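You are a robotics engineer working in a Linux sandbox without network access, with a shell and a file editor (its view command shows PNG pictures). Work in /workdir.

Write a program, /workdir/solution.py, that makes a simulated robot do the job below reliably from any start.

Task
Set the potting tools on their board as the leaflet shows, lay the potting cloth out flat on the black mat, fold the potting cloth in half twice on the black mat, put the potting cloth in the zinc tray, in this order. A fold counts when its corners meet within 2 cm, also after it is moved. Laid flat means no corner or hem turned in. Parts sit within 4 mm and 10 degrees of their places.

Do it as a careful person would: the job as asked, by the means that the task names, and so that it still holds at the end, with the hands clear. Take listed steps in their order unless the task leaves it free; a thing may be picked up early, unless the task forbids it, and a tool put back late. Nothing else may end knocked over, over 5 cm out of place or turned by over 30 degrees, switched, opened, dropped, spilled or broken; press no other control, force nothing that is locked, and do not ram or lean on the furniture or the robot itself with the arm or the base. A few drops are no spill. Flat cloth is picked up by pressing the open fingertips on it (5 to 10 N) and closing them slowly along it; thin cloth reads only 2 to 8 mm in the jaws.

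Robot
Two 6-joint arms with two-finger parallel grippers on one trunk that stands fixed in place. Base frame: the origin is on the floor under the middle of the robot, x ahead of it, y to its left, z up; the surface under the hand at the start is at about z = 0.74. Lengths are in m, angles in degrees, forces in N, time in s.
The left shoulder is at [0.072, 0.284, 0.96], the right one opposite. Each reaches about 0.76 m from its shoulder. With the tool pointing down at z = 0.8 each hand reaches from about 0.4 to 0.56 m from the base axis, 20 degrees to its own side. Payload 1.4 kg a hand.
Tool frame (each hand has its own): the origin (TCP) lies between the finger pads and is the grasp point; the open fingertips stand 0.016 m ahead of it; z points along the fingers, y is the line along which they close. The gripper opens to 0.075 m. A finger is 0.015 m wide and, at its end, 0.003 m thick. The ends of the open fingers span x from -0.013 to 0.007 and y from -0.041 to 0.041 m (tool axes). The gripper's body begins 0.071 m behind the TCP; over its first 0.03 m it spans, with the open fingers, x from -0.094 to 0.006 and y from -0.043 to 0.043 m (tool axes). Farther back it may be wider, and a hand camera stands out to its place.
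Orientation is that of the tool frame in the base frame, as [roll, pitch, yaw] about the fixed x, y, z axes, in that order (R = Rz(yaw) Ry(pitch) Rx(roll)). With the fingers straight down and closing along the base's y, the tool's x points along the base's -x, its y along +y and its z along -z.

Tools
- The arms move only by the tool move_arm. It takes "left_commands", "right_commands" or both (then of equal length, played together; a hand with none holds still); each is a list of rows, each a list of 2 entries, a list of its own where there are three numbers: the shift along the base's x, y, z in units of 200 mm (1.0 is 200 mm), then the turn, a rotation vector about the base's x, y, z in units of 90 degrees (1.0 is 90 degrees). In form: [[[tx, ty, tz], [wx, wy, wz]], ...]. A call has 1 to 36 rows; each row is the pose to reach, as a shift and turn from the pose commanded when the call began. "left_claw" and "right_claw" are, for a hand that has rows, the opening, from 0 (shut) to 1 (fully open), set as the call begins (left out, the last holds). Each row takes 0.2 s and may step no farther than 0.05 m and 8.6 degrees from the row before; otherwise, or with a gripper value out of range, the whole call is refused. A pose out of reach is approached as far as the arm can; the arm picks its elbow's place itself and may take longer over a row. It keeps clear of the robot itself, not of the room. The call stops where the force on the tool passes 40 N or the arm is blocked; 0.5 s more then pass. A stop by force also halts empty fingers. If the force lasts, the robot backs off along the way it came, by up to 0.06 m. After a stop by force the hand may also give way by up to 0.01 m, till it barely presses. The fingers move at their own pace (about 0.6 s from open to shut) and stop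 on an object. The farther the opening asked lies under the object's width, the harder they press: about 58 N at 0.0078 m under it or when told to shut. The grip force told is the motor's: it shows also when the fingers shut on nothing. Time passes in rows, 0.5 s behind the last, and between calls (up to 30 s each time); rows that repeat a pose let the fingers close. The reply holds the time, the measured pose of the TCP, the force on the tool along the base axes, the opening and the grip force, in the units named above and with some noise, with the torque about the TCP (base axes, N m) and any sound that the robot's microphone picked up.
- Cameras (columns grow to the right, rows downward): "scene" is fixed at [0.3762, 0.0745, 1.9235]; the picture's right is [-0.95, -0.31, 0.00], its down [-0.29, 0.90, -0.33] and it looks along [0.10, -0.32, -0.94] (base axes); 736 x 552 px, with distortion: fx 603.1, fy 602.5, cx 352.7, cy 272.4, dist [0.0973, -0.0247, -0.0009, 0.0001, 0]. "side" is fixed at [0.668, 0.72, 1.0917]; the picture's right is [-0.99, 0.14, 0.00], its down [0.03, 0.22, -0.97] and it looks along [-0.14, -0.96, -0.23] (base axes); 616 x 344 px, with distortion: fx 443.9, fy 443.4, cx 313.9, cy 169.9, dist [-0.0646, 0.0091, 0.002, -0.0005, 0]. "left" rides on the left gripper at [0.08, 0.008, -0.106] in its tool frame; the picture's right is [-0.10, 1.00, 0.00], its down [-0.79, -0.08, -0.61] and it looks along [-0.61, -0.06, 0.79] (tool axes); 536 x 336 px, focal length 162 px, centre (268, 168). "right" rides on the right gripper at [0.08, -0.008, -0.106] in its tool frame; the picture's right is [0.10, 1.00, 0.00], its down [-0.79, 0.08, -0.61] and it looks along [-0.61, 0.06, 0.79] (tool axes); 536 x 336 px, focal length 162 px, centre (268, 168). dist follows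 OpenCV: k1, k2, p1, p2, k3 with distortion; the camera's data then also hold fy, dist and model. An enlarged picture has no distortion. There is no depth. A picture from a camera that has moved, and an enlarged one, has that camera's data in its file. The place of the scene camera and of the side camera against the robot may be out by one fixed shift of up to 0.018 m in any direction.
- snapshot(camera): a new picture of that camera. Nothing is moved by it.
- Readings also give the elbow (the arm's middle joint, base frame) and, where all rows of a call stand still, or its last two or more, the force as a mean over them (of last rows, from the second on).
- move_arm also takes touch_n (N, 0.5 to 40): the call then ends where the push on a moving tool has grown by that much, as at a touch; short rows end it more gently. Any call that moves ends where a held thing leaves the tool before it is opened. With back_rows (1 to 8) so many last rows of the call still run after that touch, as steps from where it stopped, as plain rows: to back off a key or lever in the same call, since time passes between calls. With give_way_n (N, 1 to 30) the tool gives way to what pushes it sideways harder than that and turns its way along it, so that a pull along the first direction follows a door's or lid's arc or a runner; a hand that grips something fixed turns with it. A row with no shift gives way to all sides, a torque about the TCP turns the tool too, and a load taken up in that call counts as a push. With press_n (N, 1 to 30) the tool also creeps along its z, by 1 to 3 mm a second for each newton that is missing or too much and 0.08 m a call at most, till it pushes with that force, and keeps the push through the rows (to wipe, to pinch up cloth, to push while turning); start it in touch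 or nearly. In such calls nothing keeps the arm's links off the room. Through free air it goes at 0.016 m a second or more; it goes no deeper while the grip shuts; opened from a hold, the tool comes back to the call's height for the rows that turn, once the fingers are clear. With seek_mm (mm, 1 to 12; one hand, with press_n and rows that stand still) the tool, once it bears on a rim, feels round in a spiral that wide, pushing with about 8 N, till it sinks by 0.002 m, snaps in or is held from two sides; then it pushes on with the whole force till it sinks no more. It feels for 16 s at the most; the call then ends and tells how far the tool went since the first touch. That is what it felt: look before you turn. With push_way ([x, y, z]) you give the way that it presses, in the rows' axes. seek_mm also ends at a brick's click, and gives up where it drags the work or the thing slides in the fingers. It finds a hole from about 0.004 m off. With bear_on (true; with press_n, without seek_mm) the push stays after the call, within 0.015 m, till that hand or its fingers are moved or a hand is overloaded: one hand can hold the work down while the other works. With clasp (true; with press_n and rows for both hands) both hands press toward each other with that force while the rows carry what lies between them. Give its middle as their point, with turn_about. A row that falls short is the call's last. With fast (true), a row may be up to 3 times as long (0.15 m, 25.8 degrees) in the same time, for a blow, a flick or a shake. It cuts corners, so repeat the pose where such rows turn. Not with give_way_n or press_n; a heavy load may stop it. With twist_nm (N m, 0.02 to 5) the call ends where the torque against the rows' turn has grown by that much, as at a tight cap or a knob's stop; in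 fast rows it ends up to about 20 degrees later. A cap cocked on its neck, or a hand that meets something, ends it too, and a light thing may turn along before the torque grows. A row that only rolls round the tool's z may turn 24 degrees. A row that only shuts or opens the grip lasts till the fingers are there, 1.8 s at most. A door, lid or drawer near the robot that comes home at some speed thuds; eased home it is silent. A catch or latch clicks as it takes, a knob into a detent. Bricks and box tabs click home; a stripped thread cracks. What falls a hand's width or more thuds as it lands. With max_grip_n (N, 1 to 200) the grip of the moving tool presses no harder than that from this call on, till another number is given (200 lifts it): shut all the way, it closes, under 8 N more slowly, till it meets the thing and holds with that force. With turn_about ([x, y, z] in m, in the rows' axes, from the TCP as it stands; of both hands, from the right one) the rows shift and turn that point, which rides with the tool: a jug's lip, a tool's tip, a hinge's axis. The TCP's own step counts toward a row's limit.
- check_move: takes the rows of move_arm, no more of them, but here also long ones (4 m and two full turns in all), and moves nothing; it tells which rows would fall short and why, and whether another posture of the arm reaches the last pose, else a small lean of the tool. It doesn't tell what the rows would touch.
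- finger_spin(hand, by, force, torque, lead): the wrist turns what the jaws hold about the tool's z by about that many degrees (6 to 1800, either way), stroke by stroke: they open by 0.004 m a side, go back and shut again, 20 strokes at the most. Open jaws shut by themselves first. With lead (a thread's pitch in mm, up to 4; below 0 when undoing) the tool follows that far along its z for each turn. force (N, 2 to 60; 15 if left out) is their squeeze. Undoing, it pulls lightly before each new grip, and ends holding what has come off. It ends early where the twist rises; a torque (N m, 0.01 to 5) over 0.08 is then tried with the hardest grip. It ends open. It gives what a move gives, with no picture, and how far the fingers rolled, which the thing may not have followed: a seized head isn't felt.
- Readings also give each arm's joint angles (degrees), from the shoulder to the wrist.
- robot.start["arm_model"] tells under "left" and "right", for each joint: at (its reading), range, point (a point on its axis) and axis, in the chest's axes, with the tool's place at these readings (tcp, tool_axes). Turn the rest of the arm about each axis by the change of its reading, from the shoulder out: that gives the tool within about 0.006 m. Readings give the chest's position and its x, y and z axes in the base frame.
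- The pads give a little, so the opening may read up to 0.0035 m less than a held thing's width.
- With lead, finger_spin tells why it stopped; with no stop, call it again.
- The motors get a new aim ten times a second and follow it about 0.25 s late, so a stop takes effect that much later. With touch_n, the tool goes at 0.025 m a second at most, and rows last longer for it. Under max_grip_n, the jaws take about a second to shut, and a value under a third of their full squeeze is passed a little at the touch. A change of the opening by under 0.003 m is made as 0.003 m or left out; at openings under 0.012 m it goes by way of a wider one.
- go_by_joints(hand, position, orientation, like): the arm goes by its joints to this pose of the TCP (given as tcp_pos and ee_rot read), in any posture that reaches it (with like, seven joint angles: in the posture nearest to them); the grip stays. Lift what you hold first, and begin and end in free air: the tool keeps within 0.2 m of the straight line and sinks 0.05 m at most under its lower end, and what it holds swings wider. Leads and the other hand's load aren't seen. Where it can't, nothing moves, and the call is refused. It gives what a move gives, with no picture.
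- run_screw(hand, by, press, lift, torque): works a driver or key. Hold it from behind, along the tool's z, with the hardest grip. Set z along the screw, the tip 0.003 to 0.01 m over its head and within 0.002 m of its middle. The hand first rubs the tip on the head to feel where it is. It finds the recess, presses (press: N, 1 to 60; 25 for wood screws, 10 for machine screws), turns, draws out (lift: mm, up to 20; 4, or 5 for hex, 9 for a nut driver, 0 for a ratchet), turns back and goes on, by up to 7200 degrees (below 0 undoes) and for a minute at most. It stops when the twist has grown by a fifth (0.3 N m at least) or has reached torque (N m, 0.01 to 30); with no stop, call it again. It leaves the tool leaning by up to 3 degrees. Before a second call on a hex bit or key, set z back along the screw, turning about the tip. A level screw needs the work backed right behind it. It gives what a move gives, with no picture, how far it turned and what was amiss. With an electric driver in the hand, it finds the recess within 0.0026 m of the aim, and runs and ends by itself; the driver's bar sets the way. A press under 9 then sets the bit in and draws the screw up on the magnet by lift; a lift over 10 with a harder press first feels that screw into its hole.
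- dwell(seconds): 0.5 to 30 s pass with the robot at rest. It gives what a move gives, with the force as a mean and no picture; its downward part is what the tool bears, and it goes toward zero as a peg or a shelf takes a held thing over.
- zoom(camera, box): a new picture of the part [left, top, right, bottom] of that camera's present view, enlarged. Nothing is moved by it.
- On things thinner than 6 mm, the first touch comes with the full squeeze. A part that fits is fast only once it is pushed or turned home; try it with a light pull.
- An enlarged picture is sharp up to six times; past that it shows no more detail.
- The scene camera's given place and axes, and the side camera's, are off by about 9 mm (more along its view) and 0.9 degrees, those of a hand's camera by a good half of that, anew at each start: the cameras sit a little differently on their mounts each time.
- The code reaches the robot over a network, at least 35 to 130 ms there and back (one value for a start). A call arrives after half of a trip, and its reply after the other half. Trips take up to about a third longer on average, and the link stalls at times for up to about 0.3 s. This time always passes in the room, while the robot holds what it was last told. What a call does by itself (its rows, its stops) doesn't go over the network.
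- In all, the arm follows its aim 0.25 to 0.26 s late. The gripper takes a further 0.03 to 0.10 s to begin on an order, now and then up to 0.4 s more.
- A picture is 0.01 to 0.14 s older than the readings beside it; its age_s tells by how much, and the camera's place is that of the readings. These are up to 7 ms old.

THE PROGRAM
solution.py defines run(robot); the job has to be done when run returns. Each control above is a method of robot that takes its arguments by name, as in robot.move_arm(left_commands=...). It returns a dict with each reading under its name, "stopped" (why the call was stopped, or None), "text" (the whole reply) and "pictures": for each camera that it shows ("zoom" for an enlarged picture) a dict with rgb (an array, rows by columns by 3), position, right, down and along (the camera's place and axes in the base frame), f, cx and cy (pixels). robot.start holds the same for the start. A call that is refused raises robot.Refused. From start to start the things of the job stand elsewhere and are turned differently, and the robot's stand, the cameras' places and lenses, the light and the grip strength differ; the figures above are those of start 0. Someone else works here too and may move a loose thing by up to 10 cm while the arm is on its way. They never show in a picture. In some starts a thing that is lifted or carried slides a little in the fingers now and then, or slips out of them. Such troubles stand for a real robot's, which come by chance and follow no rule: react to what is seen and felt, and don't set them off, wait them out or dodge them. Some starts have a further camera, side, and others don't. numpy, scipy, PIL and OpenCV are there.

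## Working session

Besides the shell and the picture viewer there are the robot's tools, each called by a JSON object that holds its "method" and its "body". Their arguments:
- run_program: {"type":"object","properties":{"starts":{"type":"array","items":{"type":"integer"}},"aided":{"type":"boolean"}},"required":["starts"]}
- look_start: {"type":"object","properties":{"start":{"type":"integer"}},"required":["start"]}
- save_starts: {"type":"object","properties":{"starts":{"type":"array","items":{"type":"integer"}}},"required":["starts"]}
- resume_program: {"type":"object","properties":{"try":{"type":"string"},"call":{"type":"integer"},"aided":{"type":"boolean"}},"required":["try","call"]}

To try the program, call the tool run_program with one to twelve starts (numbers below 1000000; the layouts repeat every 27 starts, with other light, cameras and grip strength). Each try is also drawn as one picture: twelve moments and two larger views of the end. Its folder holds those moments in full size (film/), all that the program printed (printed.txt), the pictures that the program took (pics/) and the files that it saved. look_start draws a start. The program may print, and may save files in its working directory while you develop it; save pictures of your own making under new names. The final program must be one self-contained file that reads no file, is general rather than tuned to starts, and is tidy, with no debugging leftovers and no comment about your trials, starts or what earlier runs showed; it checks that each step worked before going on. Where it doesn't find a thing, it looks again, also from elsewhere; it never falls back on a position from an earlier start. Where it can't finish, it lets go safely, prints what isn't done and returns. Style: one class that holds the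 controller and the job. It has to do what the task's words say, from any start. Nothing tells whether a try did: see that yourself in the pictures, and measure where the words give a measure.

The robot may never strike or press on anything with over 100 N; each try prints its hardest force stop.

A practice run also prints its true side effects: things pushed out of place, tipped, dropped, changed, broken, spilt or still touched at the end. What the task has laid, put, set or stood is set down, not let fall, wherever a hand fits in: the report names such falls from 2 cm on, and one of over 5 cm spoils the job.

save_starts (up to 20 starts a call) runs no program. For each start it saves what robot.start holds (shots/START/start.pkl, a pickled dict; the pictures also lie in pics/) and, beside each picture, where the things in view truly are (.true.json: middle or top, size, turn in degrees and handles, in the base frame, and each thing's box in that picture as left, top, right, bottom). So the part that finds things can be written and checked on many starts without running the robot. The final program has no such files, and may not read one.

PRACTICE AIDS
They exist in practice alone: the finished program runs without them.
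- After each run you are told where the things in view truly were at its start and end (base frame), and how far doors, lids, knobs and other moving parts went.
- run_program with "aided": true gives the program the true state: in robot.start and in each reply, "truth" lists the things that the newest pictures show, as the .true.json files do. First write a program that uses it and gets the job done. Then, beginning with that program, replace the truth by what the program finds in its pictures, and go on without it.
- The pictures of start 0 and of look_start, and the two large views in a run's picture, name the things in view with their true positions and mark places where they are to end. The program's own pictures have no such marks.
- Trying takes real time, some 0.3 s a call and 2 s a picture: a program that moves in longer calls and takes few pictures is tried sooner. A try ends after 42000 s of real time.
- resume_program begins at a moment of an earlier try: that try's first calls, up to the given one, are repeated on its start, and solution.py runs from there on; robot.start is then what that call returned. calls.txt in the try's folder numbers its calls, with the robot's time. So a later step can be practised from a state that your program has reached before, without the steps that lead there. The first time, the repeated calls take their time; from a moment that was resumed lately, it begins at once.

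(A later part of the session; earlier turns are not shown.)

```bash
cd /workdir && cat src/p_cloth.py src/q_fold.py
```

```text
    # ------------------------------------------------------------ handling the cloth

    def zoom_on(self, name, points):
        """An enlarged picture that holds these points."""
        if name in HANDS:
            whole = NS(T=self.where(name) @ true_mount(name, self.errors[name]), **HAND_LENS)
        else:
            whole = moved_camera(self.scene, self.scene_pose)
        pixels, size = project(whole, points).reshape(-1, 2), 2 * whole.c + 1 if name in HANDS else whole.rgb.shape[1::-1]
        return self.picture(name, [*np.clip(pixels.min(0), 0, np.subtract(size, 30)), *np.clip(pixels.max(0), 30, size)])

    def look_at_cloth(self, name="scene", near=None, half=0.36):
        """The cloth as a camera shows it round the mat or round a place, or None."""
        grid = lift_to(plan_points(self.mat[:2, 3] if near is None else near, half), MAT_Z + 0.002)
        cam = self.zoom_on(name, grid[::len(grid) - 1, ::len(grid) - 1].reshape(-1, 3))
        hidden = cam.covered.astype(np.uint8)
        paint_hull(hidden, cam, apply(self.board, box_corners([0, 0, -0.01], [*BOARD_HALF + 0.003, 0.011])))
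        for part in [s for parts in self.item_solids().values() for s in parts]:
            paint_hull(hidden, cam, apply(part.T, box_corners([0, 0, 0], part.half + part.radius * np.array([1, 1, 0]))))
        pixels = project(cam, grid)
        tones, unknown = sample(cam.tones, pixels), (sample(hidden, pixels) > 0) | ~in_view(cam, pixels)
        unknown[[0, -1]] = unknown[:, [0, -1]] = True
        unknown |= apply(inverse(self.table_frame()), grid)[..., 0] < -MAT_HALF[0] - 0.012
        on_mat = (np.abs(apply(inverse(self.mat), grid)[..., :2]) < MAT_HALF).all(2)
        bare = on_mat & ~unknown & (tones[..., 0] - tones[..., 1] < 0.13)
        if bare.sum() > 2000:
            tones[..., :2] -= np.median(tones[bare], 0)[:2] - 0.02
        view = cloth_view(grid[0, 0, :2], tones, unknown, near)
        if view: view.rgb = sample(cam.rgb, pixels); view.tones = tones; view.unk = unknown  # DEV
        return view

    def pinch_options(self, hand, point, along, gap, play=0.2, moves=()):
        """Tool poses that set both fingertips on the mat, closing about along a heading, and can go on by these moves; and their costs."""
        options = [(off, hand_axes(along + off + side, lean)) for off in np.unique([-play, 0, play])
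                   for side in (-math.pi / 2, math.pi / 2) for lean in np.radians(np.arange(-28, 41, 4))]
        T = tip_poses(np.array([R for _, R in options]), lift_to(point, MAT_Z))
        slack, room = self.pose_quality(hand, T, gap, skip=("table", OTHER[hand]))
        for move in [pose(p=0.05 * UP), *moves]:
            slack = np.minimum(slack, self.angles_for(hand, move @ T)[1])
        return T, (3 * np.abs([off for off, _ in options]) + 4 * (1 + T[:, 2, 2]) + 4 * np.maximum(0.25 - slack, 0)
                   + 60 * np.maximum(0.025 - room, 0) + 50 * ((slack < 0.03) | (room < 0.006)))

    def pinch_pose(self, hand, point, along, gap, play=0.2):
        T, cost = self.pinch_options(hand, point, along, gap, play)
        return T[cost.argmin()], float(cost.min())

    def pinch_pair(self, points, along, gap, moves=()):
        """Poses for both hands to pinch at their points side by side, and their cost."""
        (A, a), (B, b) = (self.pinch_options(h, points[h], along, gap, 0.0, moves) for h in HANDS)
        i, k = np.nonzero(a[:, None] + b < 50)
        if not len(i):
            return None, math.inf
        apart = np.min([self.arms_apart({"left": move @ A[i], "right": move @ B[k]}, gap) for move in [np.eye(4), *moves]], 0)
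        cost = a[i] + b[k] + 60 * np.maximum(0.025 - apart, 0) + 50 * (apart < 0.006)
        return {"left": A[i[cost.argmin()]], "right": B[k[cost.argmin()]]}, float(cost.min())

    def work_jaws(self, hands, gap, rows=1, **options):
        """Sets the opening while the arms keep their aim."""
        call = {}
        for h in hands:
            call[h + "_commands"], call[h + "_claw"] = [[[0, 0, 0], [0, 0, 0]]] * rows, min(1.0, gap / FULL_GAP)
        self.reading = self.robot.move_arm(**call, **options)
        for h in hands:
            self.aim_lost[h] = bool(self.aim_lost[h] or self.reading["stopped"] or "press_n" in options)

    def push(self, hand, force):
        """Options of a move that keep the fingertips pressed straight down."""
        return {"press_n": force, "push_way": unit(give(hand, self.motor_angles(hand))[1]).tolist()}

    def touch_down(self, hand, T, gap, force):
        """Sets the open fingertips on the cloth and presses them on it."""
        self.follow({hand: [shifted(T, 0.012 * UP)]}, 0.03)
        self.settle(hand, shifted(T, 0.012 * UP), 0.0015, 2)
        self.follow({hand: [shifted(T, 0.001 * UP)]}, 0.008, free=False, still=0)
        self.trail = [self.tip(hand)]  # DEV
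        q = self.angles_for(hand, shifted(T, -0.001 * UP))[0]
        self.play({hand: [q + force * give(hand, q)[0]]})
        self.work_jaws([hand], gap, 2, **self.push(hand, force))
        self.trail.append(self.tip(hand))  # DEV

    def pinch(self, hand, T, gap, lift=0.025):
        """Presses the open fingertips on the cloth and shuts them slowly; tells whether they hold cloth."""
        self.touch_down(hand, T, gap, 7)
        for grip in (6, 25):
            self.work_jaws([hand], 0, max_grip_n=grip, **self.push(hand, 7))
            self.trail.append(self.tip(hand))  # DEV
        self.follow({hand: [shifted(self.where(hand), lift * UP)]}, 0.015)
        log('   pinch', hand, 'lean', round(np.degrees(np.arccos(-T[2, 2]))), self.gap(hand), np.round((np.array(self.trail + [self.tip(hand)]) - apply(T, FINGERTIP)) * 1e3).astype(int).tolist())  # DEV
        return self.holds_cloth(hand)

    def stroke(self, hand, T, by, gap, force=3):
        """Presses the fingertips on the cloth and draws it along the mat."""
        self.travel(hand, shifted(T, 0.05 * UP), gap, still=0)
        self.touch_down(hand, T, gap, force)
        self.play({hand: self.line(hand, shifted(self.where(hand), lift_to(by, 0.0)), 0.01)}, **self.push(hand, force))
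        self.trail.append(self.tip(hand))  # DEV
        self.follow({hand: [shifted(self.where(hand), 0.05 * UP)]}, 0.02, still=0)
        log('   stroke', hand, np.round(by * 1e3), np.round((np.array(self.trail + [self.tip(hand)]) - apply(T, FINGERTIP)) * 1e3).astype(int).tolist())  # DEV

    def holds_cloth(self, hand):
        return 0.001 < self.gap(hand) < 0.02

    def let_go(self, hands, gap=0.04):
        self.work_jaws(hands, gap)
        self.follow({h: [shifted(self.where(h), 0.07 * UP)] for h in hands}, 0.025, still=0)

    def stretch(self, longest):
        """Draws the hands apart until the cloth between them is taut; gives the length that it has between them."""
        poses = {h: self.where(h) for h in HANDS}
        span = self.tip("left") - self.tip("right")
        wanted = reached = norm(span)
        while wanted < longest and wanted - reached < 0.02 and all(map(self.holds_cloth, HANDS)):
            wanted += 0.03
            self.follow({h: [shifted(poses[h], SIDE[h] * unit(span) * (wanted - norm(span)) / 2)] for h in HANDS}, 0.02, free=False)
            reached = norm(self.tip("left") - self.tip("right"))
        log('   stretch %.3f -> %.3f %.3f' % (norm(span), wanted, reached), self.gap('left'), self.gap('right'))  # DEV
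        return reached - 0.6 * (wanted - reached)

    # ------------------------------------------------------------ laying the cloth down

    def ground_costs(self):
        """A map of how unfit each place round the mat is for the cloth, and one of the room that a hand has there."""
        grid = box_grid(self.mat[:2, 3], (0.6, 0.6), 0.01, MAT_Z + 0.008)
        parts = self.furniture()
        tall = [s for group in self.item_solids().values() for s in group if s.half[2] > 0.015]

        def away(solids, z=0.0):
            return np.min([distance_to(s, grid + z * UP) for s in solids] + [np.ones(len(grid))], 0)

        def within(distance, margin):
            return np.clip(1 - distance / margin, 0, 1)

        off_mat = distance_to(solid(self.mat, (*MAT_HALF, 0.1)), grid)
        platform = away([solid(pose(p=PLATFORM[0]), PLATFORM[1] + [0, 0, 0.1])])
        front = apply(inverse(self.table_frame()), grid)[:, 0] + MAT_HALF[0] + 0.012
        cost = (np.clip(off_mat / 0.015 + 0.5, 0, 1) + 8 * np.maximum(off_mat, 0) + 6 * within(away(parts["tray"]), 0.015)
                + 15 * within(away(parts["board"]), 0.02) + 15 * within(away(tall), 0.06) + 6 * within(platform, 0.02)
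                + 6 * within(away(parts["leaflet"], 0.03), 0.02) + 4 * within(front, 0.01))
        room = np.min([away(parts["tray"] + parts["board"]), away(tall) - 0.03, platform - 0.02, front + 0.01], 0)
        return NS(origin=grid[0, :2], cost=cost.reshape(121, 121), room=room.reshape(121, 121))

    def lay_options(self, hands, span, outline, drag):
        """Places to lay the cloth, best first. The hands end a span apart; outline(s) is the cloth's half width s behind them."""
        ground = self.ground_costs()

        behind, widths = np.array(outline).T
        s = np.linspace(behind[0], behind[-1], 13)
        shape = np.array([(-b, w * k) for b, w in zip(s, np.interp(s, behind, widths)) for k in np.linspace(-1, 1, 13)])
        trail = shape[-13:] - [drag, 0]
        middles = box_grid(self.mat[:2, 3], (0.15, 0.15), 0.01)[:, :2]
        options = []
        for way in heading(self.mat[:, 0]) + np.radians(np.arange(0, 360, 10)):
            m = direction(way)
            axes, fronts = np.array([m, across(m)]), middles + m * behind[-1] / 2
            common = (map_value(ground, ground.cost, fronts[:, None] + shape @ axes).mean(1)
                      + 0.04 * map_value(ground, ground.cost, fronts[:, None] + trail @ axes).mean(1)
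                      + 0.1 * np.linalg.norm(middles - self.mat[:2, 3], axis=1))
            for side in (1, -1) if len(hands) == 2 else (0,):
                if side * m[0] < -0.2:
                    continue
                cost, ends = common + 0.1 * (1 - side * m[0]) * abs(side), {}
                for h in hands:
                    ends[h] = fronts + side * SIDE[h] * across(m) * span / 2
                    last, first = (np.linalg.norm(p - SHOULDER[h][:2], axis=1) for p in (ends[h], ends[h] - m * behind[-1]))
                    cost = cost + (4 * np.maximum(last - 0.63, 0) + 20 * np.maximum(last - 0.68, 0) + 6 * np.maximum(0.2 - last, 0)
                                   + 3 * np.maximum(first - 0.63, 0) + 20 * np.maximum(first - 0.72, 0) + 6 * np.maximum(0.19 - first, 0)
                                   + 12 * np.maximum(0.03 - map_value(ground, ground.room, ends[h]), 0))
                k = cost.argmin()
                options.append(NS(cost=float(cost[k]), way=m, side=side, ends={h: ends[h][k] for h in hands}))
        return sorted(options, key=lambda o: o.cost)

    def lay_route(self, end, way, length, drag, ground=MAT_Z):
        """Where a hand goes to trail hanging cloth of this length onto the ground and to end at a place."""
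        steps = [(-length - drag - 0.015, length + 0.035), (-length - drag, length - 0.02), (-length + 0.02, length - 0.04),
                 (-0.025, 0.025), (0.0, 0.005)]
        return [np.r_[end + s * way, ground + z] for s, z in steps]

    def lay_down(self, options, length, grips):
        """Takes the hanging cloth to the first place that the arms can serve and lays it there; gives that place."""
        starts = {h: self.where(h) for h in grips}
        for option, drag in [(o, d) for o in options[:4] for d in (0.07, 0.035, 0.0)] + [(o, 0.0) for o in options[4:12]]:
            routes = {h: self.lay_route(option.ends[h], option.way, length, drag) for h in grips}
            if any(distance_to(solid(pose(p=PLATFORM[0]), PLATFORM[1] + [0, 0, 1]), r[0]) < 0.025 for r in routes.values()):
                continue
            axes = {h: [turn([0, 0, heading(-option.way) - grips[h].inward]) @ grips[h].axes] * 5 for h in grips}
            plans, cost = self.plan_routes(starts, routes, axes)
            if cost < 50:
                log('   lay', 'way %.0f' % np.degrees(heading(option.way)), 'cost %.2f %.1f' % (option.cost, cost), 'drag', drag, 'len %.2f' % length, list(option.ends.values()))  # DEV
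                self.follow(plans, 0.03, free=False)
                return option
        return None

    # ------------------------------------------------------------ spreading the cloth

    def choose_grips(self, view, trailing, rng, noise):
        """The two points of the outline that are most worth holding, each with its hand."""
        def worth(c):
            out = c.tip - view.middle
            return (c.own + 0.25 * np.clip((2.0 - c.angle) / 0.5, 0, 1) + 1.5 * norm(out) + rng.normal(0, noise)
                    + (0.3 * np.clip(unit(out) @ trailing, -0.5, 0.5) if trailing is not None else 0))

        rated = [(worth(c), c) for c in view.corners]
        pairs = []
        for (worth_a, a), (worth_b, b) in itertools.permutations(rated, 2):
            span = a.tip - b.tip
            length = norm(span)
            score = worth_a + worth_b - 8 * max(0.2 - length, 0) - 0.35 * (1 - span[1] / length)
            if view.share > 0.35:
                score += 0.6 * (0.28 < length < 0.41 and hem_between(view, a, b)) - 1.2 * (length > 0.42)
            if span[1] > -0.3 * length and length > 0.1:
                pairs.append((score, {"left": a, "right": b}))
        best = None
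        for score, pair in sorted(pairs, key=lambda p: -p[0])[:10]:
            if best is not None and score < best[0]:
                break
            grips = {h: self.corner_grip(h, view, pair[h], pair[OTHER[h]].tip) for h in HANDS}
            score -= sum(0.15 * g.effort + 8 * max(g.cost - 0.04, 0) for g in grips.values())
            if max(g.effort for g in grips.values()) < 50 and (best is None or score > best[0]):
                if self.arms_apart({h: grips[h].pose[None] for h in HANDS}, PINCH_GAP).min() > 0.015:
                    best = (score, grips)

    def corner_grip(self, hand, view, corner, toward):
        """A pinch at a corner that closes along the hem leading toward another place."""
        other = unit(toward - corner.tip)
        along = max(corner.sides, key=lambda s: s @ other) if corner.angle > 1.1 else unit(sum(corner.sides))
        best = None
        for k, way in enumerate([along, unit(sum(corner.sides)), across(along)]):
            grip = grip_by_corner(view, corner, heading(way), PINCH_GAP, 0.0 if corner.own > 0.5 and k != 1 else 0.5)
            grip.pose, grip.effort = self.pinch_pose(hand, grip.point, grip.along, PINCH_GAP)
            grip.effort += 1.5 * k
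            best = grip if best is None or grip.effort < best.effort else best
            if best.effort < 1.5:
                break
        best.corner, best.toward, best.axes = corner, toward, best.pose[:3, :3]
        return best

    def take_corner(self, hand, grip):
        """Looks at a corner once more and pinches it; gives the grip that holds, or None."""
        for attempt in range(3):
            view = self.look_at_cloth("scene", grip.corner.tip, 0.12)
            seen = [c for c in (view.corners if view else []) if norm(c.tip - grip.corner.tip) < 0.045]
            if not seen:
                self.travel(hand, shifted(grip.pose, 0.1 * UP), PINCH_GAP)
                view = self.look_at_cloth(hand, grip.corner.tip, 0.1)
                seen = [c for c in (view.corners if view else []) if norm(c.tip - grip.corner.tip) < 0.045]
                log('   hand cam', hand, len(seen))  # DEV
            if seen:
                corner = min(seen, key=lambda c: norm(c.tip - grip.corner.tip) - 0.015 * c.own)
                again = self.corner_grip(hand, view, corner, grip.toward)
                log('   moved', hand, np.round((again.point - grip.point) * 1e3), 'own %.1f' % corner.own)  # DEV
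                grip = again if again.effort < 50 else grip
            inside = unit(sum(grip.corner.sides))
            T = shifted(grip.pose, np.r_[0.006 * attempt * inside, 0])
            self.travel(hand, shifted(T, 0.07 * UP), PINCH_GAP + 0.005 * attempt, still=0)
            if self.pinch(hand, T, PINCH_GAP + 0.005 * attempt):
                return grip
            self.let_go([hand], PINCH_GAP)
        return None

    def spread_once(self, view, grips):
        """Takes the cloth by two corners, draws it taut and lays it down; gives the way that its free side trails."""
        held = {}
        for hand in sorted(grips, key=lambda h: -grips[h].corner.own):
            grip = self.take_corner(hand, grips[hand])
            if grip is None:
                break
            held[hand] = grip
            if len(held) == 1:
                self.carry({hand: [self.tip(hand) + np.r_[0.02 * unit(grip.toward - grip.point), 0]]}, still=0)
        if len(held) < 2:
            if held: self.let_go(list(held))
            return None
        span = held["left"].point - held["right"].point
        middle = (held["left"].point + held["right"].point) / 2
        inward = across(unit(span))
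        side = -np.sign((view.middle - middle) @ inward)
        firm = abs((view.middle - middle) @ inward) > 0.05
        width = norm(self.tip("left") - self.tip("right"))
        first = self.lay_options(HANDS, 0.28, [(-0.01, 0.185), (0.35, 0.185)], 0.07)[0]
        line = first.ends["left"] - first.ends["right"]
        over = (first.ends["left"] + first.ends["right"]) / 2 - 0.18 * first.way
        up = {h: np.r_[self.tip(h)[:2] + 0.3 * (view.middle - middle), MAT_Z + 0.16] for h in HANDS}
        high = {h: np.r_[over + SIDE[h] * unit(line) * max(width, min(width + 0.04, 0.2)) / 2, MAT_Z + 0.41] for h in HANDS}
        swing = turn([0, 0, wrap(heading(line) - heading(span))])
        if not self.carry({h: [up[h], high[h]] for h in HANDS}, {h: [held[h].axes, swing @ held[h].axes] for h in HANDS}):
            log('   NO LIFT')  # DEV
            self.let_go(HANDS)
            return None
        width = self.stretch(0.47)
        dev_hang(self)  # DEV
        length = float(np.interp(width, [0.15, 0.25, 0.33, 0.40], [0.42, 0.355, 0.35, 0.27]))
        outline = [(-0.012, max(width / 2 + 0.04, 0.15)), (length, np.interp(width, [0.32, 0.38], [0.185, 0.02]))]
        options = self.lay_options(HANDS, width, outline, 0.07)
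        for option in options:
            option.cost += (0.6 if firm else 0.0) * (option.side == side)
        options.sort(key=lambda o: o.cost)
        for h in HANDS:
            held[h].inward = heading(span) + options[0].side * math.pi / 2
        options = [o for o in options if o.side == options[0].side]
        log('   flip', firm, options[0].side == side)  # DEV
        laid = self.lay_down(options, length, held)
        dev_end(self)  # DEV
        self.let_go(HANDS)
        return laid and -laid.way

    # ------------------------------------------------------------ folding

    def footprint_costs(self, ground, middles, u, half):
        """How unfit the mat is for a rectangle of cloth at these middles, with its first half size along u."""
        shape = box_grid((0, 0), half, 0.03)[:, :2] @ np.array([u, across(u)])
        return map_value(ground, ground.cost, np.asarray(middles)[..., None, :] + shape).mean(-1)

    def plan_second_fold(self, ground, middle, crease, width=CLOTH_SIDE / 2, shifts=(0.0,)):
        """How to lift a strip by its crosswise crease with the hands side by side, and where to lay it."""
        best, length = NS(cost=math.inf), CLOTH_SIDE / 2
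        crease = crease * np.sign(crease[1])
        points = {h: middle + SIDE[h] * crease * (width / 2 - HEM_INSET) for h in HANDS}
        for way, ahead, shift in itertools.product((across(crease), -across(crease)), (0.05, 0.11, 0.17), shifts):
            end = ahead * way + shift * crease
            route = self.lay_route(end, way, length, FOLD_DRAG, 0.0)
            reach = [norm((lift_to(points[h], 0) + route[i] - SHOULDER[h])[:2]) for h in HANDS for i in (0, -1)]
            cost = 3 * self.footprint_costs(ground, middle + end - way * length / 2, way, (length / 2 + 0.01, width / 2 + 0.01))
            if max(reach) < 0.68 and cost < best.cost:
                moves = [pose(p=(length + 0.035) * UP)] + [pose(p=route[i]) for i in (0, 2, -1)]
                poses, effort = self.pinch_pair(points, heading(way), FOLD_GAP, moves)
                if cost + effort < best.cost:
                    best = NS(cost=cost + effort, poses=poses, points=points, way=way, route=route)
        return best

    def plan_first_fold(self, middle, yaw):
        """How to lift the flat cloth by its crease, and where to lay the strip so that it can be folded again."""
        ground, length = self.ground_costs(), CLOTH_SIDE / 2
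        grips = []
        for u in (direction(yaw + k * math.pi / 2) for k in range(4)):
            points = {h: middle + SIDE[h] * u * (length - HEM_INSET) for h in HANDS}
            poses, cost = self.pinch_pair(points, heading(across(u)), FOLD_GAP)
            grips += [NS(u=u, points=points, poses=poses, cost=cost)] if cost < 50 else []
        middles, options = box_grid(self.mat[:2, 3], (0.14, 0.14), 0.02)[:, :2], []
        square_on = unit(sum(SIDE[h] * unit(SHOULDER[h][:2] - self.mat[:2, 3]) for h in HANDS))
        for grip, swing, side in itertools.product(grips, np.radians(np.arange(-100, 101, 10)), (1, -1)):
            u = direction(heading(grip.u) + swing)
            way, crease = side * across(u), across(u) * np.sign(across(u)[1])
            cost = grip.cost + 3 * self.footprint_costs(ground, middles, u, (length + 0.005, length / 2 + 0.005)) + 0.2 * abs(swing)
            cost = cost + 3 * (1 - square_on @ crease)
            ends = {h: middles + SIDE[h] * u * (length - HEM_INSET) + way * (length / 2 - RIDGE) for h in HANDS}
            cost = cost + arms_crossing(ends) + arms_crossing({h: p - way * (length + FOLD_DRAG) for h, p in ends.items()})
            for h, end in ends.items():
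                last, first, second = (np.linalg.norm(p - SHOULDER[h][:2], axis=1)
                                       for p in (end, end - way * length, middles + SIDE[h] * crease * 0.08))
                cost = cost + (8 * np.maximum(last - 0.58, 0) + 8 * np.maximum(first - 0.6, 0) + 8 * np.maximum(second - 0.5, 0)
                               + 8 * np.maximum(0.22 - np.minimum(last, first), 0) + 15 * np.maximum(0.06 - map_value(ground, ground.room, end), 0))
            for k in np.argsort(cost)[[0, 3, 8]]:
                options.append(NS(cost=float(cost[k]), grip=grip, swing=swing, u=u, way=way, middle=middles[k]))
        best, tried = None, 0
        for option in sorted(options, key=lambda o: o.cost)[:60]:
            second = self.plan_second_fold(ground, option.middle, across(option.u))
            if second.cost >= 50:
                continue
            routes, axes = {}, {}
            for h in HANDS:
                end = option.middle + SIDE[h] * option.u * (length - HEM_INSET) + option.way * (length / 2 - RIDGE)
                lay = self.lay_route(end, option.way, length, FOLD_DRAG)
                parts = np.linspace(0, 1, 5)[1:-1]
                pivots = middle + parts[:, None] * (lay[0][:2] - SIDE[h] * option.u * (length - HEM_INSET) - middle)
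                arc = [np.r_[p + SIDE[h] * direction(heading(option.grip.u) + s * option.swing) * (length - HEM_INSET), lay[0][2]]
                       for p, s in zip(pivots, parts)]
                routes[h] = [np.r_[option.grip.points[h], lay[0][2]], *arc, *lay]
                axes[h] = [turn([0, 0, s * option.swing]) @ option.grip.poses[h][:3, :3] for s in (0, *parts, *[1] * len(lay))]
            option.plans, effort = self.plan_routes(option.grip.poses, routes, axes, strict=6)
            option.parts = (option.cost, second.cost, effort)  # DEV
            option.cost += second.cost + 0.2 * effort
            if effort < 50:
                best, tried = option if best is None or option.cost < best.cost else best, tried + 1
                if tried == 4:
                    break
        return best

    def grip_both(self, poses):
        """Pinches with both hands; where one fails, both let go."""
        held = []
        for hand in HANDS:
            self.travel(hand, shifted(poses[hand], 0.06 * UP), FOLD_GAP)
        for hand in HANDS:
            held.append(hand)
            if not self.pinch(hand, poses[hand], FOLD_GAP, 0.012):
                self.let_go(held, FOLD_GAP)
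                return False
        return True

    def fold_first(self, middle, yaw):
        plan = self.plan_first_fold(middle, yaw)
        if plan is None or not self.grip_both(plan.grip.poses):
            return None
        log('   fold1', np.degrees(plan.swing), plan.middle, plan.way, plan.parts)  # DEV
        self.follow(plan.plans, 0.03, free=False)
        self.let_go(HANDS, FOLD_GAP)
        return plan

    def fold_second(self, middle, crease, width):
        plan = self.plan_second_fold(self.ground_costs(), middle, crease, width, (0.0, -0.04, 0.04))
        if plan.cost >= 50 or not self.grip_both(plan.poses):
            return None
        log('   fold2', plan.cost, plan.way, plan.route[-1])  # DEV
        route = [plan.route[0] * UP, *plan.route]
        self.follow({h: [shifted(plan.poses[h], p) for p in route] for h in HANDS}, 0.03, free=False)
        self.let_go(HANDS, FOLD_GAP)
        return plan
```

```bash
cd /workdir && cat t30.py pv.py st.py; cat t29.py
```

```text
__name__='x';exec(open('/workdir/pv.py').read())
import collections
R=collections.defaultdict(list);GAP={'air blower':.0437,'squeeze bottle':.0411}
def level_axes(T):
    y=unit(T[:3,1]*[1,1,0]);return np.array([np.cross(y,UP),y,UP]).T
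for f in sorted(glob.glob('runs/031*/p_*held.pkl')):
    d=getp(f);P=d.poses[d.item];T=d.tools[d.hand];it=squashed(d.it,P[:3,:3].T@T[:3,1],GAP.get(d.item,1));A=level_axes(T)
    if len(R[d.item])>=6: continue
    sp=[.005,.07,.008,.003,.0007,.005];t0=time.time()
    f0=spot_item(d.cam,it,P,sp,A);o=[f0.quality,*(f0.v[[1,3,5]]*[57.3,1e3,1e3])]
    for v in ([0,0,0,0,0,.009],[0,.17,0,0,0,.003],[0,0,0,.005,0,0]):
        Q=nudged(f0.pose,np.r_[A@v[:3],A@v[3:]]);g=spot_item(d.cam,it,Q,sp,A);c=(pose_change(f0.pose,g.pose)[::-1]@A).ravel();o+=list(c[[1,3,5]]*[57.3,1e3,1e3])
    R[d.item].append(o);lean=math.degrees(math.asin(-T[2,0]))
    print('%-8s %3.0f q%.2f'%(d.item.split()[1],lean,o[0]),*[np.round(o[i:i+3]).astype(int) for i in (1,4,7,10)])
exec(open('/workdir/mock.py').read());exec(open('/workdir/exp/ilib.py').read())
ITEM={it.name:it for it in KIT}
def getp(f,cov=True):
    d=NS(**pickle.load(open(f,'rb')));c=NS(**d.cam);c.rgb=cv2.imdecode(c.rgb,1);m=np.unpackbits(c.covered)[:c.rgb.shape[0]*c.rgb.shape[1]].reshape(c.rgb.shape[:2])
    d.hand=min(HANDS,key=lambda h:norm(d.tools[h][:3,3]-c.T[:3,3]));d.name=d.hand if c.T[2,3]<1.5 and hasattr(c,'angles') else 'scene'
    develop(c,d.gains[d.name]);c.covered=m>0
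    if d.kind!='held' and cov: cover(c,m)
    d.cam=c;d.it=ITEM[d.item];return d
def drawi(im,cam,T,it,col=(0,255,255)):
    for e in silhouette(cam,T,it,.002): dots(im,project(cam,apply(T,e.points)),col,1 if im.shape[1]>540 else 0)
def tile(ims,cols,w=400,h=330):
    out=[]
    for im in ims:
        k=min(w/im.shape[1],h/im.shape[0]);x=cv2.resize(im,None,fx=k,fy=k,interpolation=cv2.INTER_AREA);o=np.zeros((h,w,3),np.uint8);o[:x.shape[0],:x.shape[1]]=x[:h,:w];out.append(o)
    out+=[np.zeros((h,w,3),np.uint8)]*(-len(out)%cols)
    save('/workdir/tmp/m.png',np.vstack([np.hstack(out[i:i+cols]) for i in range(0,len(out),cols)]))
def show(f):
    d=getp(f);im=d.cam.rgb.copy()
    if d.kind=='board':
        for e in board_edges(d.cam,d.P): dots(im,project(d.cam,apply(d.P,e.points)))
    else: drawi(im,d.cam,d.P,d.it)
    cv2.putText(im,f[9:-4],(4,20),0,.7,(255,255,0),2);return im
if __name__=='__main__':
    r=sys.argv[1];tile([show(glob.glob('runs/%s/p_%03d_*'%(r,int(n)))[0]) for n in sys.argv[2:]],4,320,280)
import re,glob,sys,numpy as np,collections
np.set_printoptions(precision=2,suppress=True,linewidth=170)
S=collections.defaultdict(list);run=sys.argv[1]
for f in sorted(glob.glob('runs/%s_*/dev.txt'%run)):
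    it=None
    for l in open(f):
        m=re.match(r'MOVE (\w+ \w+) (\w+) ?(\w+)?',l)
        if m: it=m[1].split()[1];kind=m[3]
        n=[float(x) for x in re.findall(r'-?\d+\.?\d*',l)]
        w=l.split()
        if w[0]=='seek' and len(n)>=7 and n[6]<20: S['seek',w[2],'true' if max(map(abs,n[2:4]))<14 else 'false'].append(n[:2])
        if w[0]=='look' and len(n)>=10 and n[9]<20: S['look',it,''].append(n[:2])
        if w[0]=='grip': S['grip',it,''].append([n[0]*1e3]+n[1:4])
        if w[0]=='down': S['down',it if kind=='seat' and it in('blower','bottle','spool','tub') else 'tool' if kind=='seat' else '',kind].append(n[:3])
        if w[0]=='above': S['above','',''].append(n[:3])
        if w[0]=='seat': S['seat','',''].append(n[:8])
        if w[0]=='sits' and n[-1]<45 and abs(n[-4])<20: S['sits',it,''].append(n[:8])
for k in sorted(S):
    if len(sys.argv)>2 and k[0] not in sys.argv[2:]: continue
    a=np.array(S[k]);print(*k,len(a),'min',a.min(0),'med',np.median(a,0),'max',a.max(0))
exec(open('mock.py').read());exec(open('exp/ilib.py').read())
def setup(i):
    j,t=mock_job(i)
    j.poses={it.name:true_item(it,t) for it in KIT}
    C=np.array(t['potting cloth']['corners'])[:,:2];C=np.vstack([C,np.array(t['potting cloth']['own_corners'])[:,:2]])
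    middle,size,angle=cv2.minAreaRect(C.astype(np.float32))
    j.heap=[solid(flat_pose(*middle,MAT_Z,math.radians(angle)),(*np.maximum(np.array(size)/2-inset,0),h),.04) for inset,h in((.04,.04),(.07,.075))]
    grid=box_grid(j.mat[:2,3],(.6,.6),.01,MAT_Z);F=apply(inverse(j.table_frame()),grid)
    bare=(j.floor_under(grid)<MAT_Z)&(F[:,0]>-.235)&(F[:,0]<.27)&(distance_to(j.heap[0],grid)>0)&(distance_to(solid(pose(p=PLATFORM[0]),PLATFORM[1]+[0,0,.2]),grid)>0)
    j.ground=NS(origin=grid[0,:2],room=ndimage.distance_transform_edt(bare.reshape(121,121))*.01)
    return j,t
if __name__=='__main__':
  for i in map(int,sys.argv[1:]) if len(sys.argv)>1 else range(27):
    try: j,t=setup(i)
    except KeyError as e: print(i,'missing',e);continue
    out=[];t0=time.time()
    for it in KIT:
        o=''
        for k in range(3):
            m=j.plan_move(it,relay_cost=2+2*k)
            if m is None: o+='NONE';break
            o+='%s%.0f/%d '%(m.hand[0].upper() if m.final else m.hand[0],m.cost,round((max((T@inverse(m.grasp))[2,3] for T in m.way)-it.rest-.74)*100));j.poses[it.name]=flat_pose(*m.target[:3,3],heading(m.target[:,0]))
            if m.final: break
        j.poses[it.name]=j.board@it.seat;out.append(o.strip())
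    print(i,' | '.join(out),'%.0fs'%(time.time()-t0),flush=True)
def plan_view(j,ways=(),label=''):
    im=np.full((400,620,3),255,np.uint8);px=lambda p:np.round(np.stack([310-np.asarray(p)[...,1]*330,370-np.asarray(p)[...,0]*380],-1)).astype(np.int32)
    def box(s,col):
        h=s.half[:2]+s.radius;cv2.polylines(im,[px(apply(s.T,[[a*h[0],b*h[1],0] for a,b in((1,1),(1,-1),(-1,-1),(-1,1))]))],True,col,1)
    box(solid(j.mat,(*MAT_HALF,0)),(0,0,0))
    for s in j.solids(('table','wall')): box(s,(200,0,0) if s.half[2]>.02 else (0,0,200))
    for h in HANDS: cv2.circle(im,tuple(px(SHOULDER[h]).tolist()),4,(0,0,0),-1)
    for w in ways:
        for T in w: cv2.line(im,tuple(px(T[:3,3]).tolist()),tuple(px(T[:3,3]-.05*T[:3,0]).tolist()),(0,160,0),1)
    cv2.putText(im,label,(4,16),0,.6,(0,0,0));return im
```

```bash
cd /workdir && python - <<'E'
import re
p='src/g_arms.py';s=open(p).read()
s=s.replace("self.band = {h: FRICTION_BAND.copy() for h in HANDS}","self.band = {h: np.tile(FRICTION_BAND, (2, 1)) for h in HANDS}")
s=s.replace("        self.lags = {h: [] for h in HANDS}\n","")
s=s.replace("band = self.band[hand] * friction_load(q)\n","band = np.where(way > 0, *self.band[hand]) * friction_load(q)\n")
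s=s.replace("""            if free and not self.aim_lost[h]:
                self.lags[h].append((self.aim[h] - q, ((q - start[h]) * sense > 0.02) * sense * friction_load(q)))
""","""            if free and still and not self.aim_lost[h]:
                self.learn_friction(h, [start[h], *paths[h]], sense)
""")
s=s.replace("""    def learn_friction(self, hand):
        lag, drive = (np.array(x) for x in zip(*self.lags[hand]))
        self.band[hand] = ((lag * drive).sum(0) + FRICTION_BAND) / ((drive ** 2).sum(0) + 1)

""","")
s=s.replace("            self.learn_friction(hand)\n","")
s=s.replace("""    def line(self, hand, goal""","""    def learn_friction(self, hand, path, sense):
        \"\"\"Follows how far each joint trails its aim, up and down, after it has moved slowly through free air.\"\"\"
        q = self.motor_angles(hand)
        slow = ((q - path[0]) * sense > 0.006) & (np.abs(path[-1] - path[-2]) < 0.06)
        seen = np.clip((self.aim[hand] - q) * sense / friction_load(q), 0.2 * FRICTION_BAND, 2.2 * FRICTION_BAND)
        self.band[hand] += 0.25 * np.array([slow & (sense > 0), slow & (sense < 0)]) * (seen - self.band[hand])

    def line(self, hand, goal""")
s=s.replace('''        """Nudges the tool until it rests at a pose; returns the distance left."""
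        for _ in range(tries):
            now = self.where(hand)
            if norm(goal[:3, 3] - now[:3, 3]) < within and norm(turn_of(inverse(now) @ goal)) < 0.012:
                break
            if self.play({hand: [self.angles_for(hand, goal)[0]]}):
                break
        return norm(goal[:3, 3] - self.where(hand)[:3, 3])
''','''        """Nudges the tool until it rests at a pose, its height less strictly."""
        for _ in range(tries):
            shift, twist = pose_change(self.where(hand), goal)
            if (norm(shift * [1, 1, 0.4]) < within and norm(twist) < 0.02) or self.play({hand: [self.angles_for(hand, goal)[0]]}):
                break
''')
open(p,'w').write(s)
p='src/c_body.py';s=open(p).read()
s=s.replace("np.radians([0.35, 1.3, 0.85, 0.55, 0.62, 0.58])","np.radians([0.38, 1.35, 0.85, 0.65, 0.64, 0.58])")
open(p,'w').write(s)
p='exp/devhead.py';s=open(p).read()
s=s.replace("    j.aim_lost=dict.fromkeys(HANDS,True)\n","    j.aim_lost=dict.fromkeys(HANDS,True)\n    if j.band['left'].ndim==1: j.band={h:np.tile(FRICTION_BAND,(2,1)) for h in HANDS}\n")
open(p,'w').write(s)

p='src/k_items.py';s=open(p).read()
s=s.replace("""fit and '%.2f %.2f' % (fit.score, fit.share)""","""fit and '%.2f %.2f' % (fit.quality, fit.share)""")
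s=s.replace("""            best = fit if fit and (best is None or fit.score > best.score) else best
            if best and best.score > 0.55:
                break
        if best and best.score > 0.45:
""","""            best = fit if fit and (best is None or fit.quality > best.quality) else best
            if best and best.quality > 0.58:
                break
        if best and best.quality > 0.42:
""")
a=s.index("    def look_at_item");b=s.index("    def look_at_seat")
s=s[:a]+'''    def look_at_item(self, hand, item):
        """An item's pose as a hand's camera sees it near where it is expected, or None."""
        P = self.poses[item.name]
        for reach in (0.005, 0.014):
            cam = self.zoom_on(hand, apply(P, item.bulk)[:, None] + box_corners([0, 0, 0], 3 * reach + 0.003))
            fit = spot_item(cam, item, P, [0.004, 0.004, 0.002 if item.upright else 9 * reach, reach, reach, 0.002])
            log('   look', hand, '%.2f %.2f' % (fit.quality, fit.share), np.round((fit.pose - P)[:3, 3] * 1e3, 1), dev_miss(self, item, fit.pose)); dev_pic(self, 'look', cam, item, fit.pose)  # DEV
            if fit.quality > 0.4:
                return flat_pose(*fit.pose[:3, 3], heading(fit.pose[:, 0]))
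        return None

    def look_in_hand(self, hand, item, grasp):
        """The tool's pose in the frame of the item that it holds, which may have slid in the fingers."""
        T = self.where(hand)
        P, closing = T @ inverse(grasp), unit(T[:3, 1] * [1, 1, 0])
        cam = develop(self.zoom_on(hand, apply(P, item.bulk)[:, None] + box_corners([0, 0, 0], 0.014)), self.gains[hand])
        axes = np.array([np.cross(closing, UP), closing, UP]).T
        fit = spot_item(cam, squashed(item, grasp[:3, 1], self.gap(hand)), P, [0.005, 0.07, 0.008, 0.003, 0.0007, 0.005], axes)
        log('   in hand %.2f %.2f' % (fit.quality, fit.share), np.round(pose_change(P, fit.pose) @ axes * [[1e3], [57.3]], 1).tolist(), dev_miss(self, item, fit.pose)); dev_pic(self, 'held', cam, item, fit.pose)  # DEV
        self.poses[item.name] = fit.pose if fit.quality > 0.36 else P
        return inverse(self.poses[item.name]) @ T

'''+s[b:]
a=s.index("        fit = spot_item(cam, item, seat,");b=s.index("    # ------------------------------------------------------------ planning a tool")
s=s[:a]+'''        fit = spot_item(cam, item, seat, [0.02, 0.02, 0.002 if item.upright else 0.03, 0.004, 0.004, 0.0015])
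        miss = pose_change(seat, fit.pose)
        log('   sits %.2f %.2f' % (fit.quality, fit.share), np.round(miss @ seat[:3, :3] * [[1e3], [57.3]], 1).tolist(), dev_seat(self, item)); dev_pic(self, 'sits', cam, item, fit.pose)  # DEV
        return fit.quality > 0.36 and norm(miss[0, :2]) < 0.005 and miss[0, 2] < 0.004 and norm(miss[1]) < 0.12

'''+s[b:]
s=s.replace("""        return (1.5 * (1 + T[:, 2, 2]) + 5 * np.maximum(0.25 - slack, 0) + 100 * np.maximum(0.02 - room, 0)
                + 50 * ((slack < 0.03) | (room < 0.001)))""","""        reach = np.linalg.norm(T[:, :2, 3] - SHOULDER[hand][:2], axis=1)
        return ((1.5 if item.upright else 5) * (1 + T[:, 2, 2]) + 4 * np.maximum(reach - 0.5, 0) + 5 * np.maximum(0.25 - slack, 0)
                + 100 * np.maximum(0.02 - room, 0) + 50 * ((slack < 0.03) | (room < 0.001)))""")
s=s.replace('''    def best_tilts(self, hand, item, P, grasps):
        """For each grasp, the cost of access to an item's pose, and that pose rolled as suits the hand best."""
        cost = self.access_cost(hand, item, np.repeat(P @ item.tilts, len(grasps), 0), np.tile(grasps, (len(item.tilts), 1, 1)))
        cost = cost.reshape(-1, len(grasps)) + 12 * item.tilts[:, 2, 1, None] ** 2
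''','''    def best_tilts(self, hand, item, P, grasps, dislike=12):
        """For each grasp, the cost of access to an item's pose, and that pose rolled as suits the hand best."""
        cost = self.access_cost(hand, item, np.repeat(P @ item.tilts, len(grasps), 0), np.tile(grasps, (len(item.tilts), 1, 1)))
        cost = cost.reshape(-1, len(grasps)) + dislike * item.tilts[:, 2, 1, None] ** 2
''')
s=s.replace("gives = {h: self.best_tilts(h, item, seat, item.grasps) for h in HANDS}","gives = {h: self.best_tilts(h, item, seat, item.grasps, 50) for h in HANDS}")
s=s.replace("self.best_tilts(hand, item, seat, grasps)","self.best_tilts(hand, item, seat, grasps, 50)")
s=s.replace("""        above = shifted(T, (0.014 if item.upright else 0.01) * UP)
        self.follow({hand: [above]}, 0.015)
        self.settle(hand, above, 0.001, 4)""","""        above = shifted(T, (0.018 if item.upright else 0.012) * UP)
        self.follow({hand: [above]}, 0.015)
        self.settle(hand, above, 0.0012, 5)""")
s=s.replace("return self.where(hand)[2, 3] - T[2, 3] < 0.004","return self.where(hand)[2, 3] - T[2, 3] < (0.0055 if item.upright else 0.0035)")
open(p,'w').write(s)
E
grep -n "settle(" src/*.py; python t29.py 1 16 9 2 5 2>&1 | tail -8
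```

```text
src/g_arms.py:128:    def settle(self, hand, goal, within=0.0012, tries=4):
src/k_items.py:273:        self.settle(hand, near, 0.0015, 2)
src/k_items.py:275:            self.settle(hand, T, 0.002, 2)
src/k_items.py:289:        self.settle(hand, above, 0.0012, 5)
src/p_cloth.py:74:        self.settle(hand, shifted(T, 0.012 * UP), 0.0015, 2)
    ~~~~~~~~~^^^^^^^^^^^^^^^^^^^^^^^^^^^^^^^^^^^^^^^^^^^^^^^^^^^^^^^^^^^^^^^^^^^^^^^^^^^^^^^^^^^^^^^^^^^^^^^^^^^^^^^^^^
  File "/workdir/tmp/_all.py", line 1118, in play
    plans = {h: self.aims_along(h, p) for h, p in paths.items()}
                ~~~~~~~~~~~~~~~^^^^^^
  File "/workdir/tmp/_all.py", line 1077, in aims_along
    band = np.where(way > 0, *self.band[hand]) * friction_load(q)
           ~~~~~~~~^^^^^^^^^^^^^^^^^^^^^^^^^^^
TypeError: where() takes from 1 to 3 positional arguments but 7 were given
```

```bash
cd /workdir && cat mock.py; cat dev.py
```

```text
# kinematic stand-in for the robot: catches crashes and infeasible plans offline
exec(open('/workdir/dev.py').read())
import time
def log(*a):
    if VERB: print(*a)
VERB=True
def dev_hang(j): pass
def dev_end(j): pass
def TT(t,z=None):
    c=t.get('centre',t.get('top'));return flat_pose(c[0],c[1],c[2] if z is None else z,math.radians(t['yaw']))
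def layout(i):
    t={}
    for k in (i%27+27,i%27):
        if k<40: t.update(truth(k))
    for f in glob.glob('/workdir/tmp/truth_%d.pkl'%(i%27)): t={**pickle.load(open(f,'rb')),**t}
    return t
class Mock:
    class Refused(Exception): pass
    def __init__(s,i):
        s.start=start(i);s.cmd={h:read_pose(s.start,h) for h in HANDS};s.gap={h:.075 for h in HANDS};s.clock=0;s.tex=None;s.width=.002;s.maxspan=9;s.calls=0;s.stuck={};s.far=0
    def read(s):
        r={'stopped':None,'clock':s.clock,'text':''};P={h:s.stuck.get(h,s.cmd[h]).copy() for h in HANDS}
        d=apply(P['left'],FINGERTIP)-apply(P['right'],FINGERTIP)
        if max(s.gap.values())<.005 and norm(d)>s.maxspan and P['left'][2,3]>1:
            for h in HANDS: P[h][:3,3]-=SIDE[h]*unit(d)*(norm(d)-s.maxspan)*.25
        for h in HANDS:
            r[h+'_tcp_pos']=P[h][:3,3].tolist();r[h+'_ee_rot']=Rotation.from_matrix(P[h][:3,:3]).as_euler('xyz',degrees=True).tolist();r[h+'_finger_gap']=s.gap[h];r[h+'_ft_force']=[0,0,0];r[h+'_grip_force']=0;r[h+'_joint angles']=[0]*7
        return r
    def move_arm(s,**k):
        s.calls+=1
        for h in HANDS:
            rows=k.get(h+'_commands')
            if rows is None: continue
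            assert 1<=len(rows)<=36;A=s.cmd[h];last=A;m=3 if k.get('fast') else 1
            for t,w in rows:
                T=pose(turn(np.array(w)*math.pi/2)@A[:3,:3],A[:3,3]+np.array(t)*.2);S=inverse(last)@T
                assert norm(S[:3,3])<=.05*m and norm(turn_of(S))<=math.radians(8.6)*m,('row too long',norm(S[:3,3]),norm(turn_of(S)));last=T
                s.far+=solve_arm(h,T)[1]<-.05 and h not in s.stuck
            s.cmd[h]=last;n=len(rows)
            if 'press_n' in k and h not in s.stuck:
                s.stuck[h]=last;s.cmd[h]=shifted(last,(k['press_n']+3)*give(h,solve_arm(h,last)[0])[1])
            elif 'press_n' not in k: s.stuck.pop(h,0)
            if h+'_claw' in k: s.gap[h]=max(s.width,k[h+'_claw']*.075)
        s.clock+=.2*n+.6;return s.read()
    def go_by_joints(s,hand,position,orientation,like=None):
        s.cmd[hand]=pose(Rotation.from_euler('xyz',orientation,degrees=True).as_matrix(),position);s.stuck.pop(hand,0);s.clock+=1;return s.read()
    def dwell(s,seconds): s.clock+=seconds;return s.read()
    def cam(s,name,box=None):
        p=dict(s.start['pictures'][name]);h,w=p['rgb'].shape[:2]
        if name in HANDS:
            T=s.cmd[name]@MOUNT[name];p.update(position=T[:3,3],right=T[:3,0],down=T[:3,1],along=T[:3,2])
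        if box is not None:
            assert box[2]>box[0] and box[3]>box[1] and box[0]>=0 and box[1]>=0 and box[2]<=w and box[3]<=h,box
            k=min(736/(box[2]-box[0]),736/(box[3]-box[1]));w,h=int(k*(box[2]-box[0])),int(k*(box[3]-box[1]))
            p.update(f=p['f']*k,fy=p.get('fy',p['f'])*k,cx=(p['cx']-box[0])*k,cy=(p['cy']-box[1])*k,dist=None)
        c=camera_of(p);P=on_plane(c,np.stack(np.meshgrid(np.arange(w),np.arange(h)),-1),MAT_Z)
        p['rgb']=sample(s.tex,(P[...,:2]-s.org)/.001);return p
    def snapshot(s,camera): return {'pictures':{camera:s.cam(camera)}}
    def zoom(s,camera,box): return {'pictures':{'zoom':s.cam(camera,box)}}
def mock_job(i):
    r=Mock(i);j=PottingJob(r);t=layout(i)
    j.band={h:np.zeros(6) for h in HANDS};j.calibrated=True;j.scene_pose=j.scene.T;j.gains={k:np.ones(3) for k in j.gains}
    j.park()
    j.mat=TT(t['black mat'],MAT_Z);j.board=TT(t['tool board'],BOARD_Z);j.tray=TT(t['zinc tray'],TRAY_Z)
    return j,t
def board_talls(j):
    return {n:[solid(j.board@pose(p=[x,y,h/2-.01]),(0,0,h/2),r)] for n,x,y,r,h in (('blower',.041,.136,.025,.112),('bottle',-.043,.136,.021,.126),('spool',.041,.066,.019,.05),('tub',-.043,.066,.025,.047))}
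def paint(j,rgb=None,mask=None,shift=(0,0),yaw=0):
    r=j.robot;r.org=j.mat[:2,3]-.6;G=lift_to(plan_points(j.mat[:2,3],.6),MAT_Z);tex=np.zeros(G.shape,np.uint8);tex[:]=TABLE_GREEN
    tex[(np.abs(apply(inverse(j.mat),G)[...,:2])<MAT_HALF).all(2)]=(75,73,75)
    if rgb is not None:
        px=(apply(inverse(flat_pose(*(j.mat[:2,3]+shift),0,yaw)),G)[...,:2])/.001+len(rgb)/2
        m=sample(mask,px)>.5;tex[m]=sample(rgb,px)[m]
    r.tex=tex
def saved_cloth(f):
    rgb=np.array(Image.open(f).convert('RGB'))[::-1].copy();c=NS(rgb=rgb);develop(c,colour_gain(rgb))
    unk=np.zeros((600,600),bool);unk[:,:62]=1
    unk|=cv2.dilate(cv2.morphologyEx(((c.tones[...,0]>.24)&(c.tones[...,2]<4.75)).astype(np.uint8),cv2.MORPH_OPEN,np.ones((25,25),np.uint8)),np.ones((9,9),np.uint8))>0
    return np.clip(c.image,0,255).astype(np.uint8),cloth_view(np.zeros(2),c.tones,unk).mask
import json,glob,sys,os,pickle
from PIL import Image
_src=''.join(open(f).read() for f in sorted(glob.glob('/workdir/src/[a-y]_*.py')));open('/workdir/tmp/_all.py','w').write(_src);exec(compile(_src,'/workdir/tmp/_all.py','exec'))
from tr import *
from tools_m import montage
np.set_printoptions(precision=4,suppress=True,linewidth=160)
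def load(png):
    d=json.load(open(png[:-4]+'.json')); d['rgb']=np.array(Image.open(png).convert('RGB')); return camera_of(d)
def save(name,im): Image.fromarray(np.asarray(im).astype(np.uint8)).save(name)
def ortho(cam,T,x0,x1,y0,y1,res):
    xs=np.arange(x0,x1,res)+res/2; ys=np.arange(y1,y0,-res)-res/2
    X,Y=np.meshgrid(xs,ys); return sample(cam.rgb,project(cam,apply(T,np.stack([X,Y,0*X],-1))))

def last(n=1):
    d=sorted(glob.glob('/workdir/runs/*'));k=sorted(set(os.path.basename(x)[:3] for x in d))[-n]
    return [x for x in d if os.path.basename(x).startswith(k)]
def cam_from(d,gain=None):
    c=NS(**d);develop(c,colour_gain(c.rgb) if gain is None else gain)
    return cover(c,d['covered']) if 'covered' in d else c
def dots(im,px,col=(0,255,255),r=0):
    for u in np.reshape(px,(-1,2)): cv2.circle(im,tuple(np.clip(np.round(u),-9999,9999).astype(int).tolist()),r,col,-1)
def draw_view(rgb,v,truth=None,text=True):
    im=np.ascontiguousarray(rgb[::-1]);H=im.shape[0]
    def px(p): q=(np.asarray(p)[:2]-v.origin)/PLAN_STEP;return int(q[0]),int(H-1-q[1])
    for c in v.corners:
        col=(0,255,0) if c.own>.5 else (255,128,0) if c.own>.1 else (0,128,255)
        for s in c.sides: cv2.line(im,px(c.tip),px(c.tip+.03*s),col,1)
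        if text: cv2.putText(im,'%.1f s%.2f %d%d a%d'%(c.own,c.stripes,*c.insets,np.degrees(c.angle)),px(c.tip+[-.05,.006]),0,.42,col if c.own>.1 else (120,220,255),1)
    if truth is not None:
        for k,p in enumerate(truth): cv2.circle(im,px(p),3,(255,0,255),-1)
    return im
```

```bash
cd /workdir && sed -i 's/j.band={h:np.zeros(6) for h in HANDS};/j.band={h:np.zeros((2,6)) for h in HANDS};j.learn_friction=lambda *a:0;/' mock.py && timeout 500 python t29.py 1 16 9 2 5 2>&1 | tail -8; ./mk.sh clib ilib i1
```

```text
1 r4/7 L1/4 | r4/7 L1/12 | r3/4 L1/4 | r4/7 L1/9 | r6/6 L3/7 | r5/4 L2/6 | r5/7 L2/7 | r4/4 L2/7 | r4/4 L2/7 20s
16 r2/4 L0/4 | r2/4 L0/4 | r3/6 L0/4 | r2/4 L0/4 | r5/4 L2/4 | r4/4 L1/4 | r4/7 L1/4 | r4/4 L1/4 | r4/7 L2/7 15s
9 r5/4 L1/7 | r3/4 L1/7 | r3/4 L1/4 | r4/4 L2/7 | r6/4 L4/14 | r5/4 L3/14 | r6/4 L3/13 | r6/4 L4/12 | r7/4 L4/12 16s
2 r2/4 L0/4 | r3/4 L1/7 | r3/4 L1/4 | r3/4 L1/9 | r5/6 L2/4 | r4/4 L2/6 | r5/4 L2/6 | r4/4 L2/6 | r5/4 L2/7 17s
5 r4/4 L1/9 | r3/4 L1/12 | r4/7 L1/7 | r4/4 L2/9 | r6/7 L3/12 | r6/12 L2/9 | r5/7 L2/12 | r6/7 L2/9 | r5/7 L2/9 14s
```

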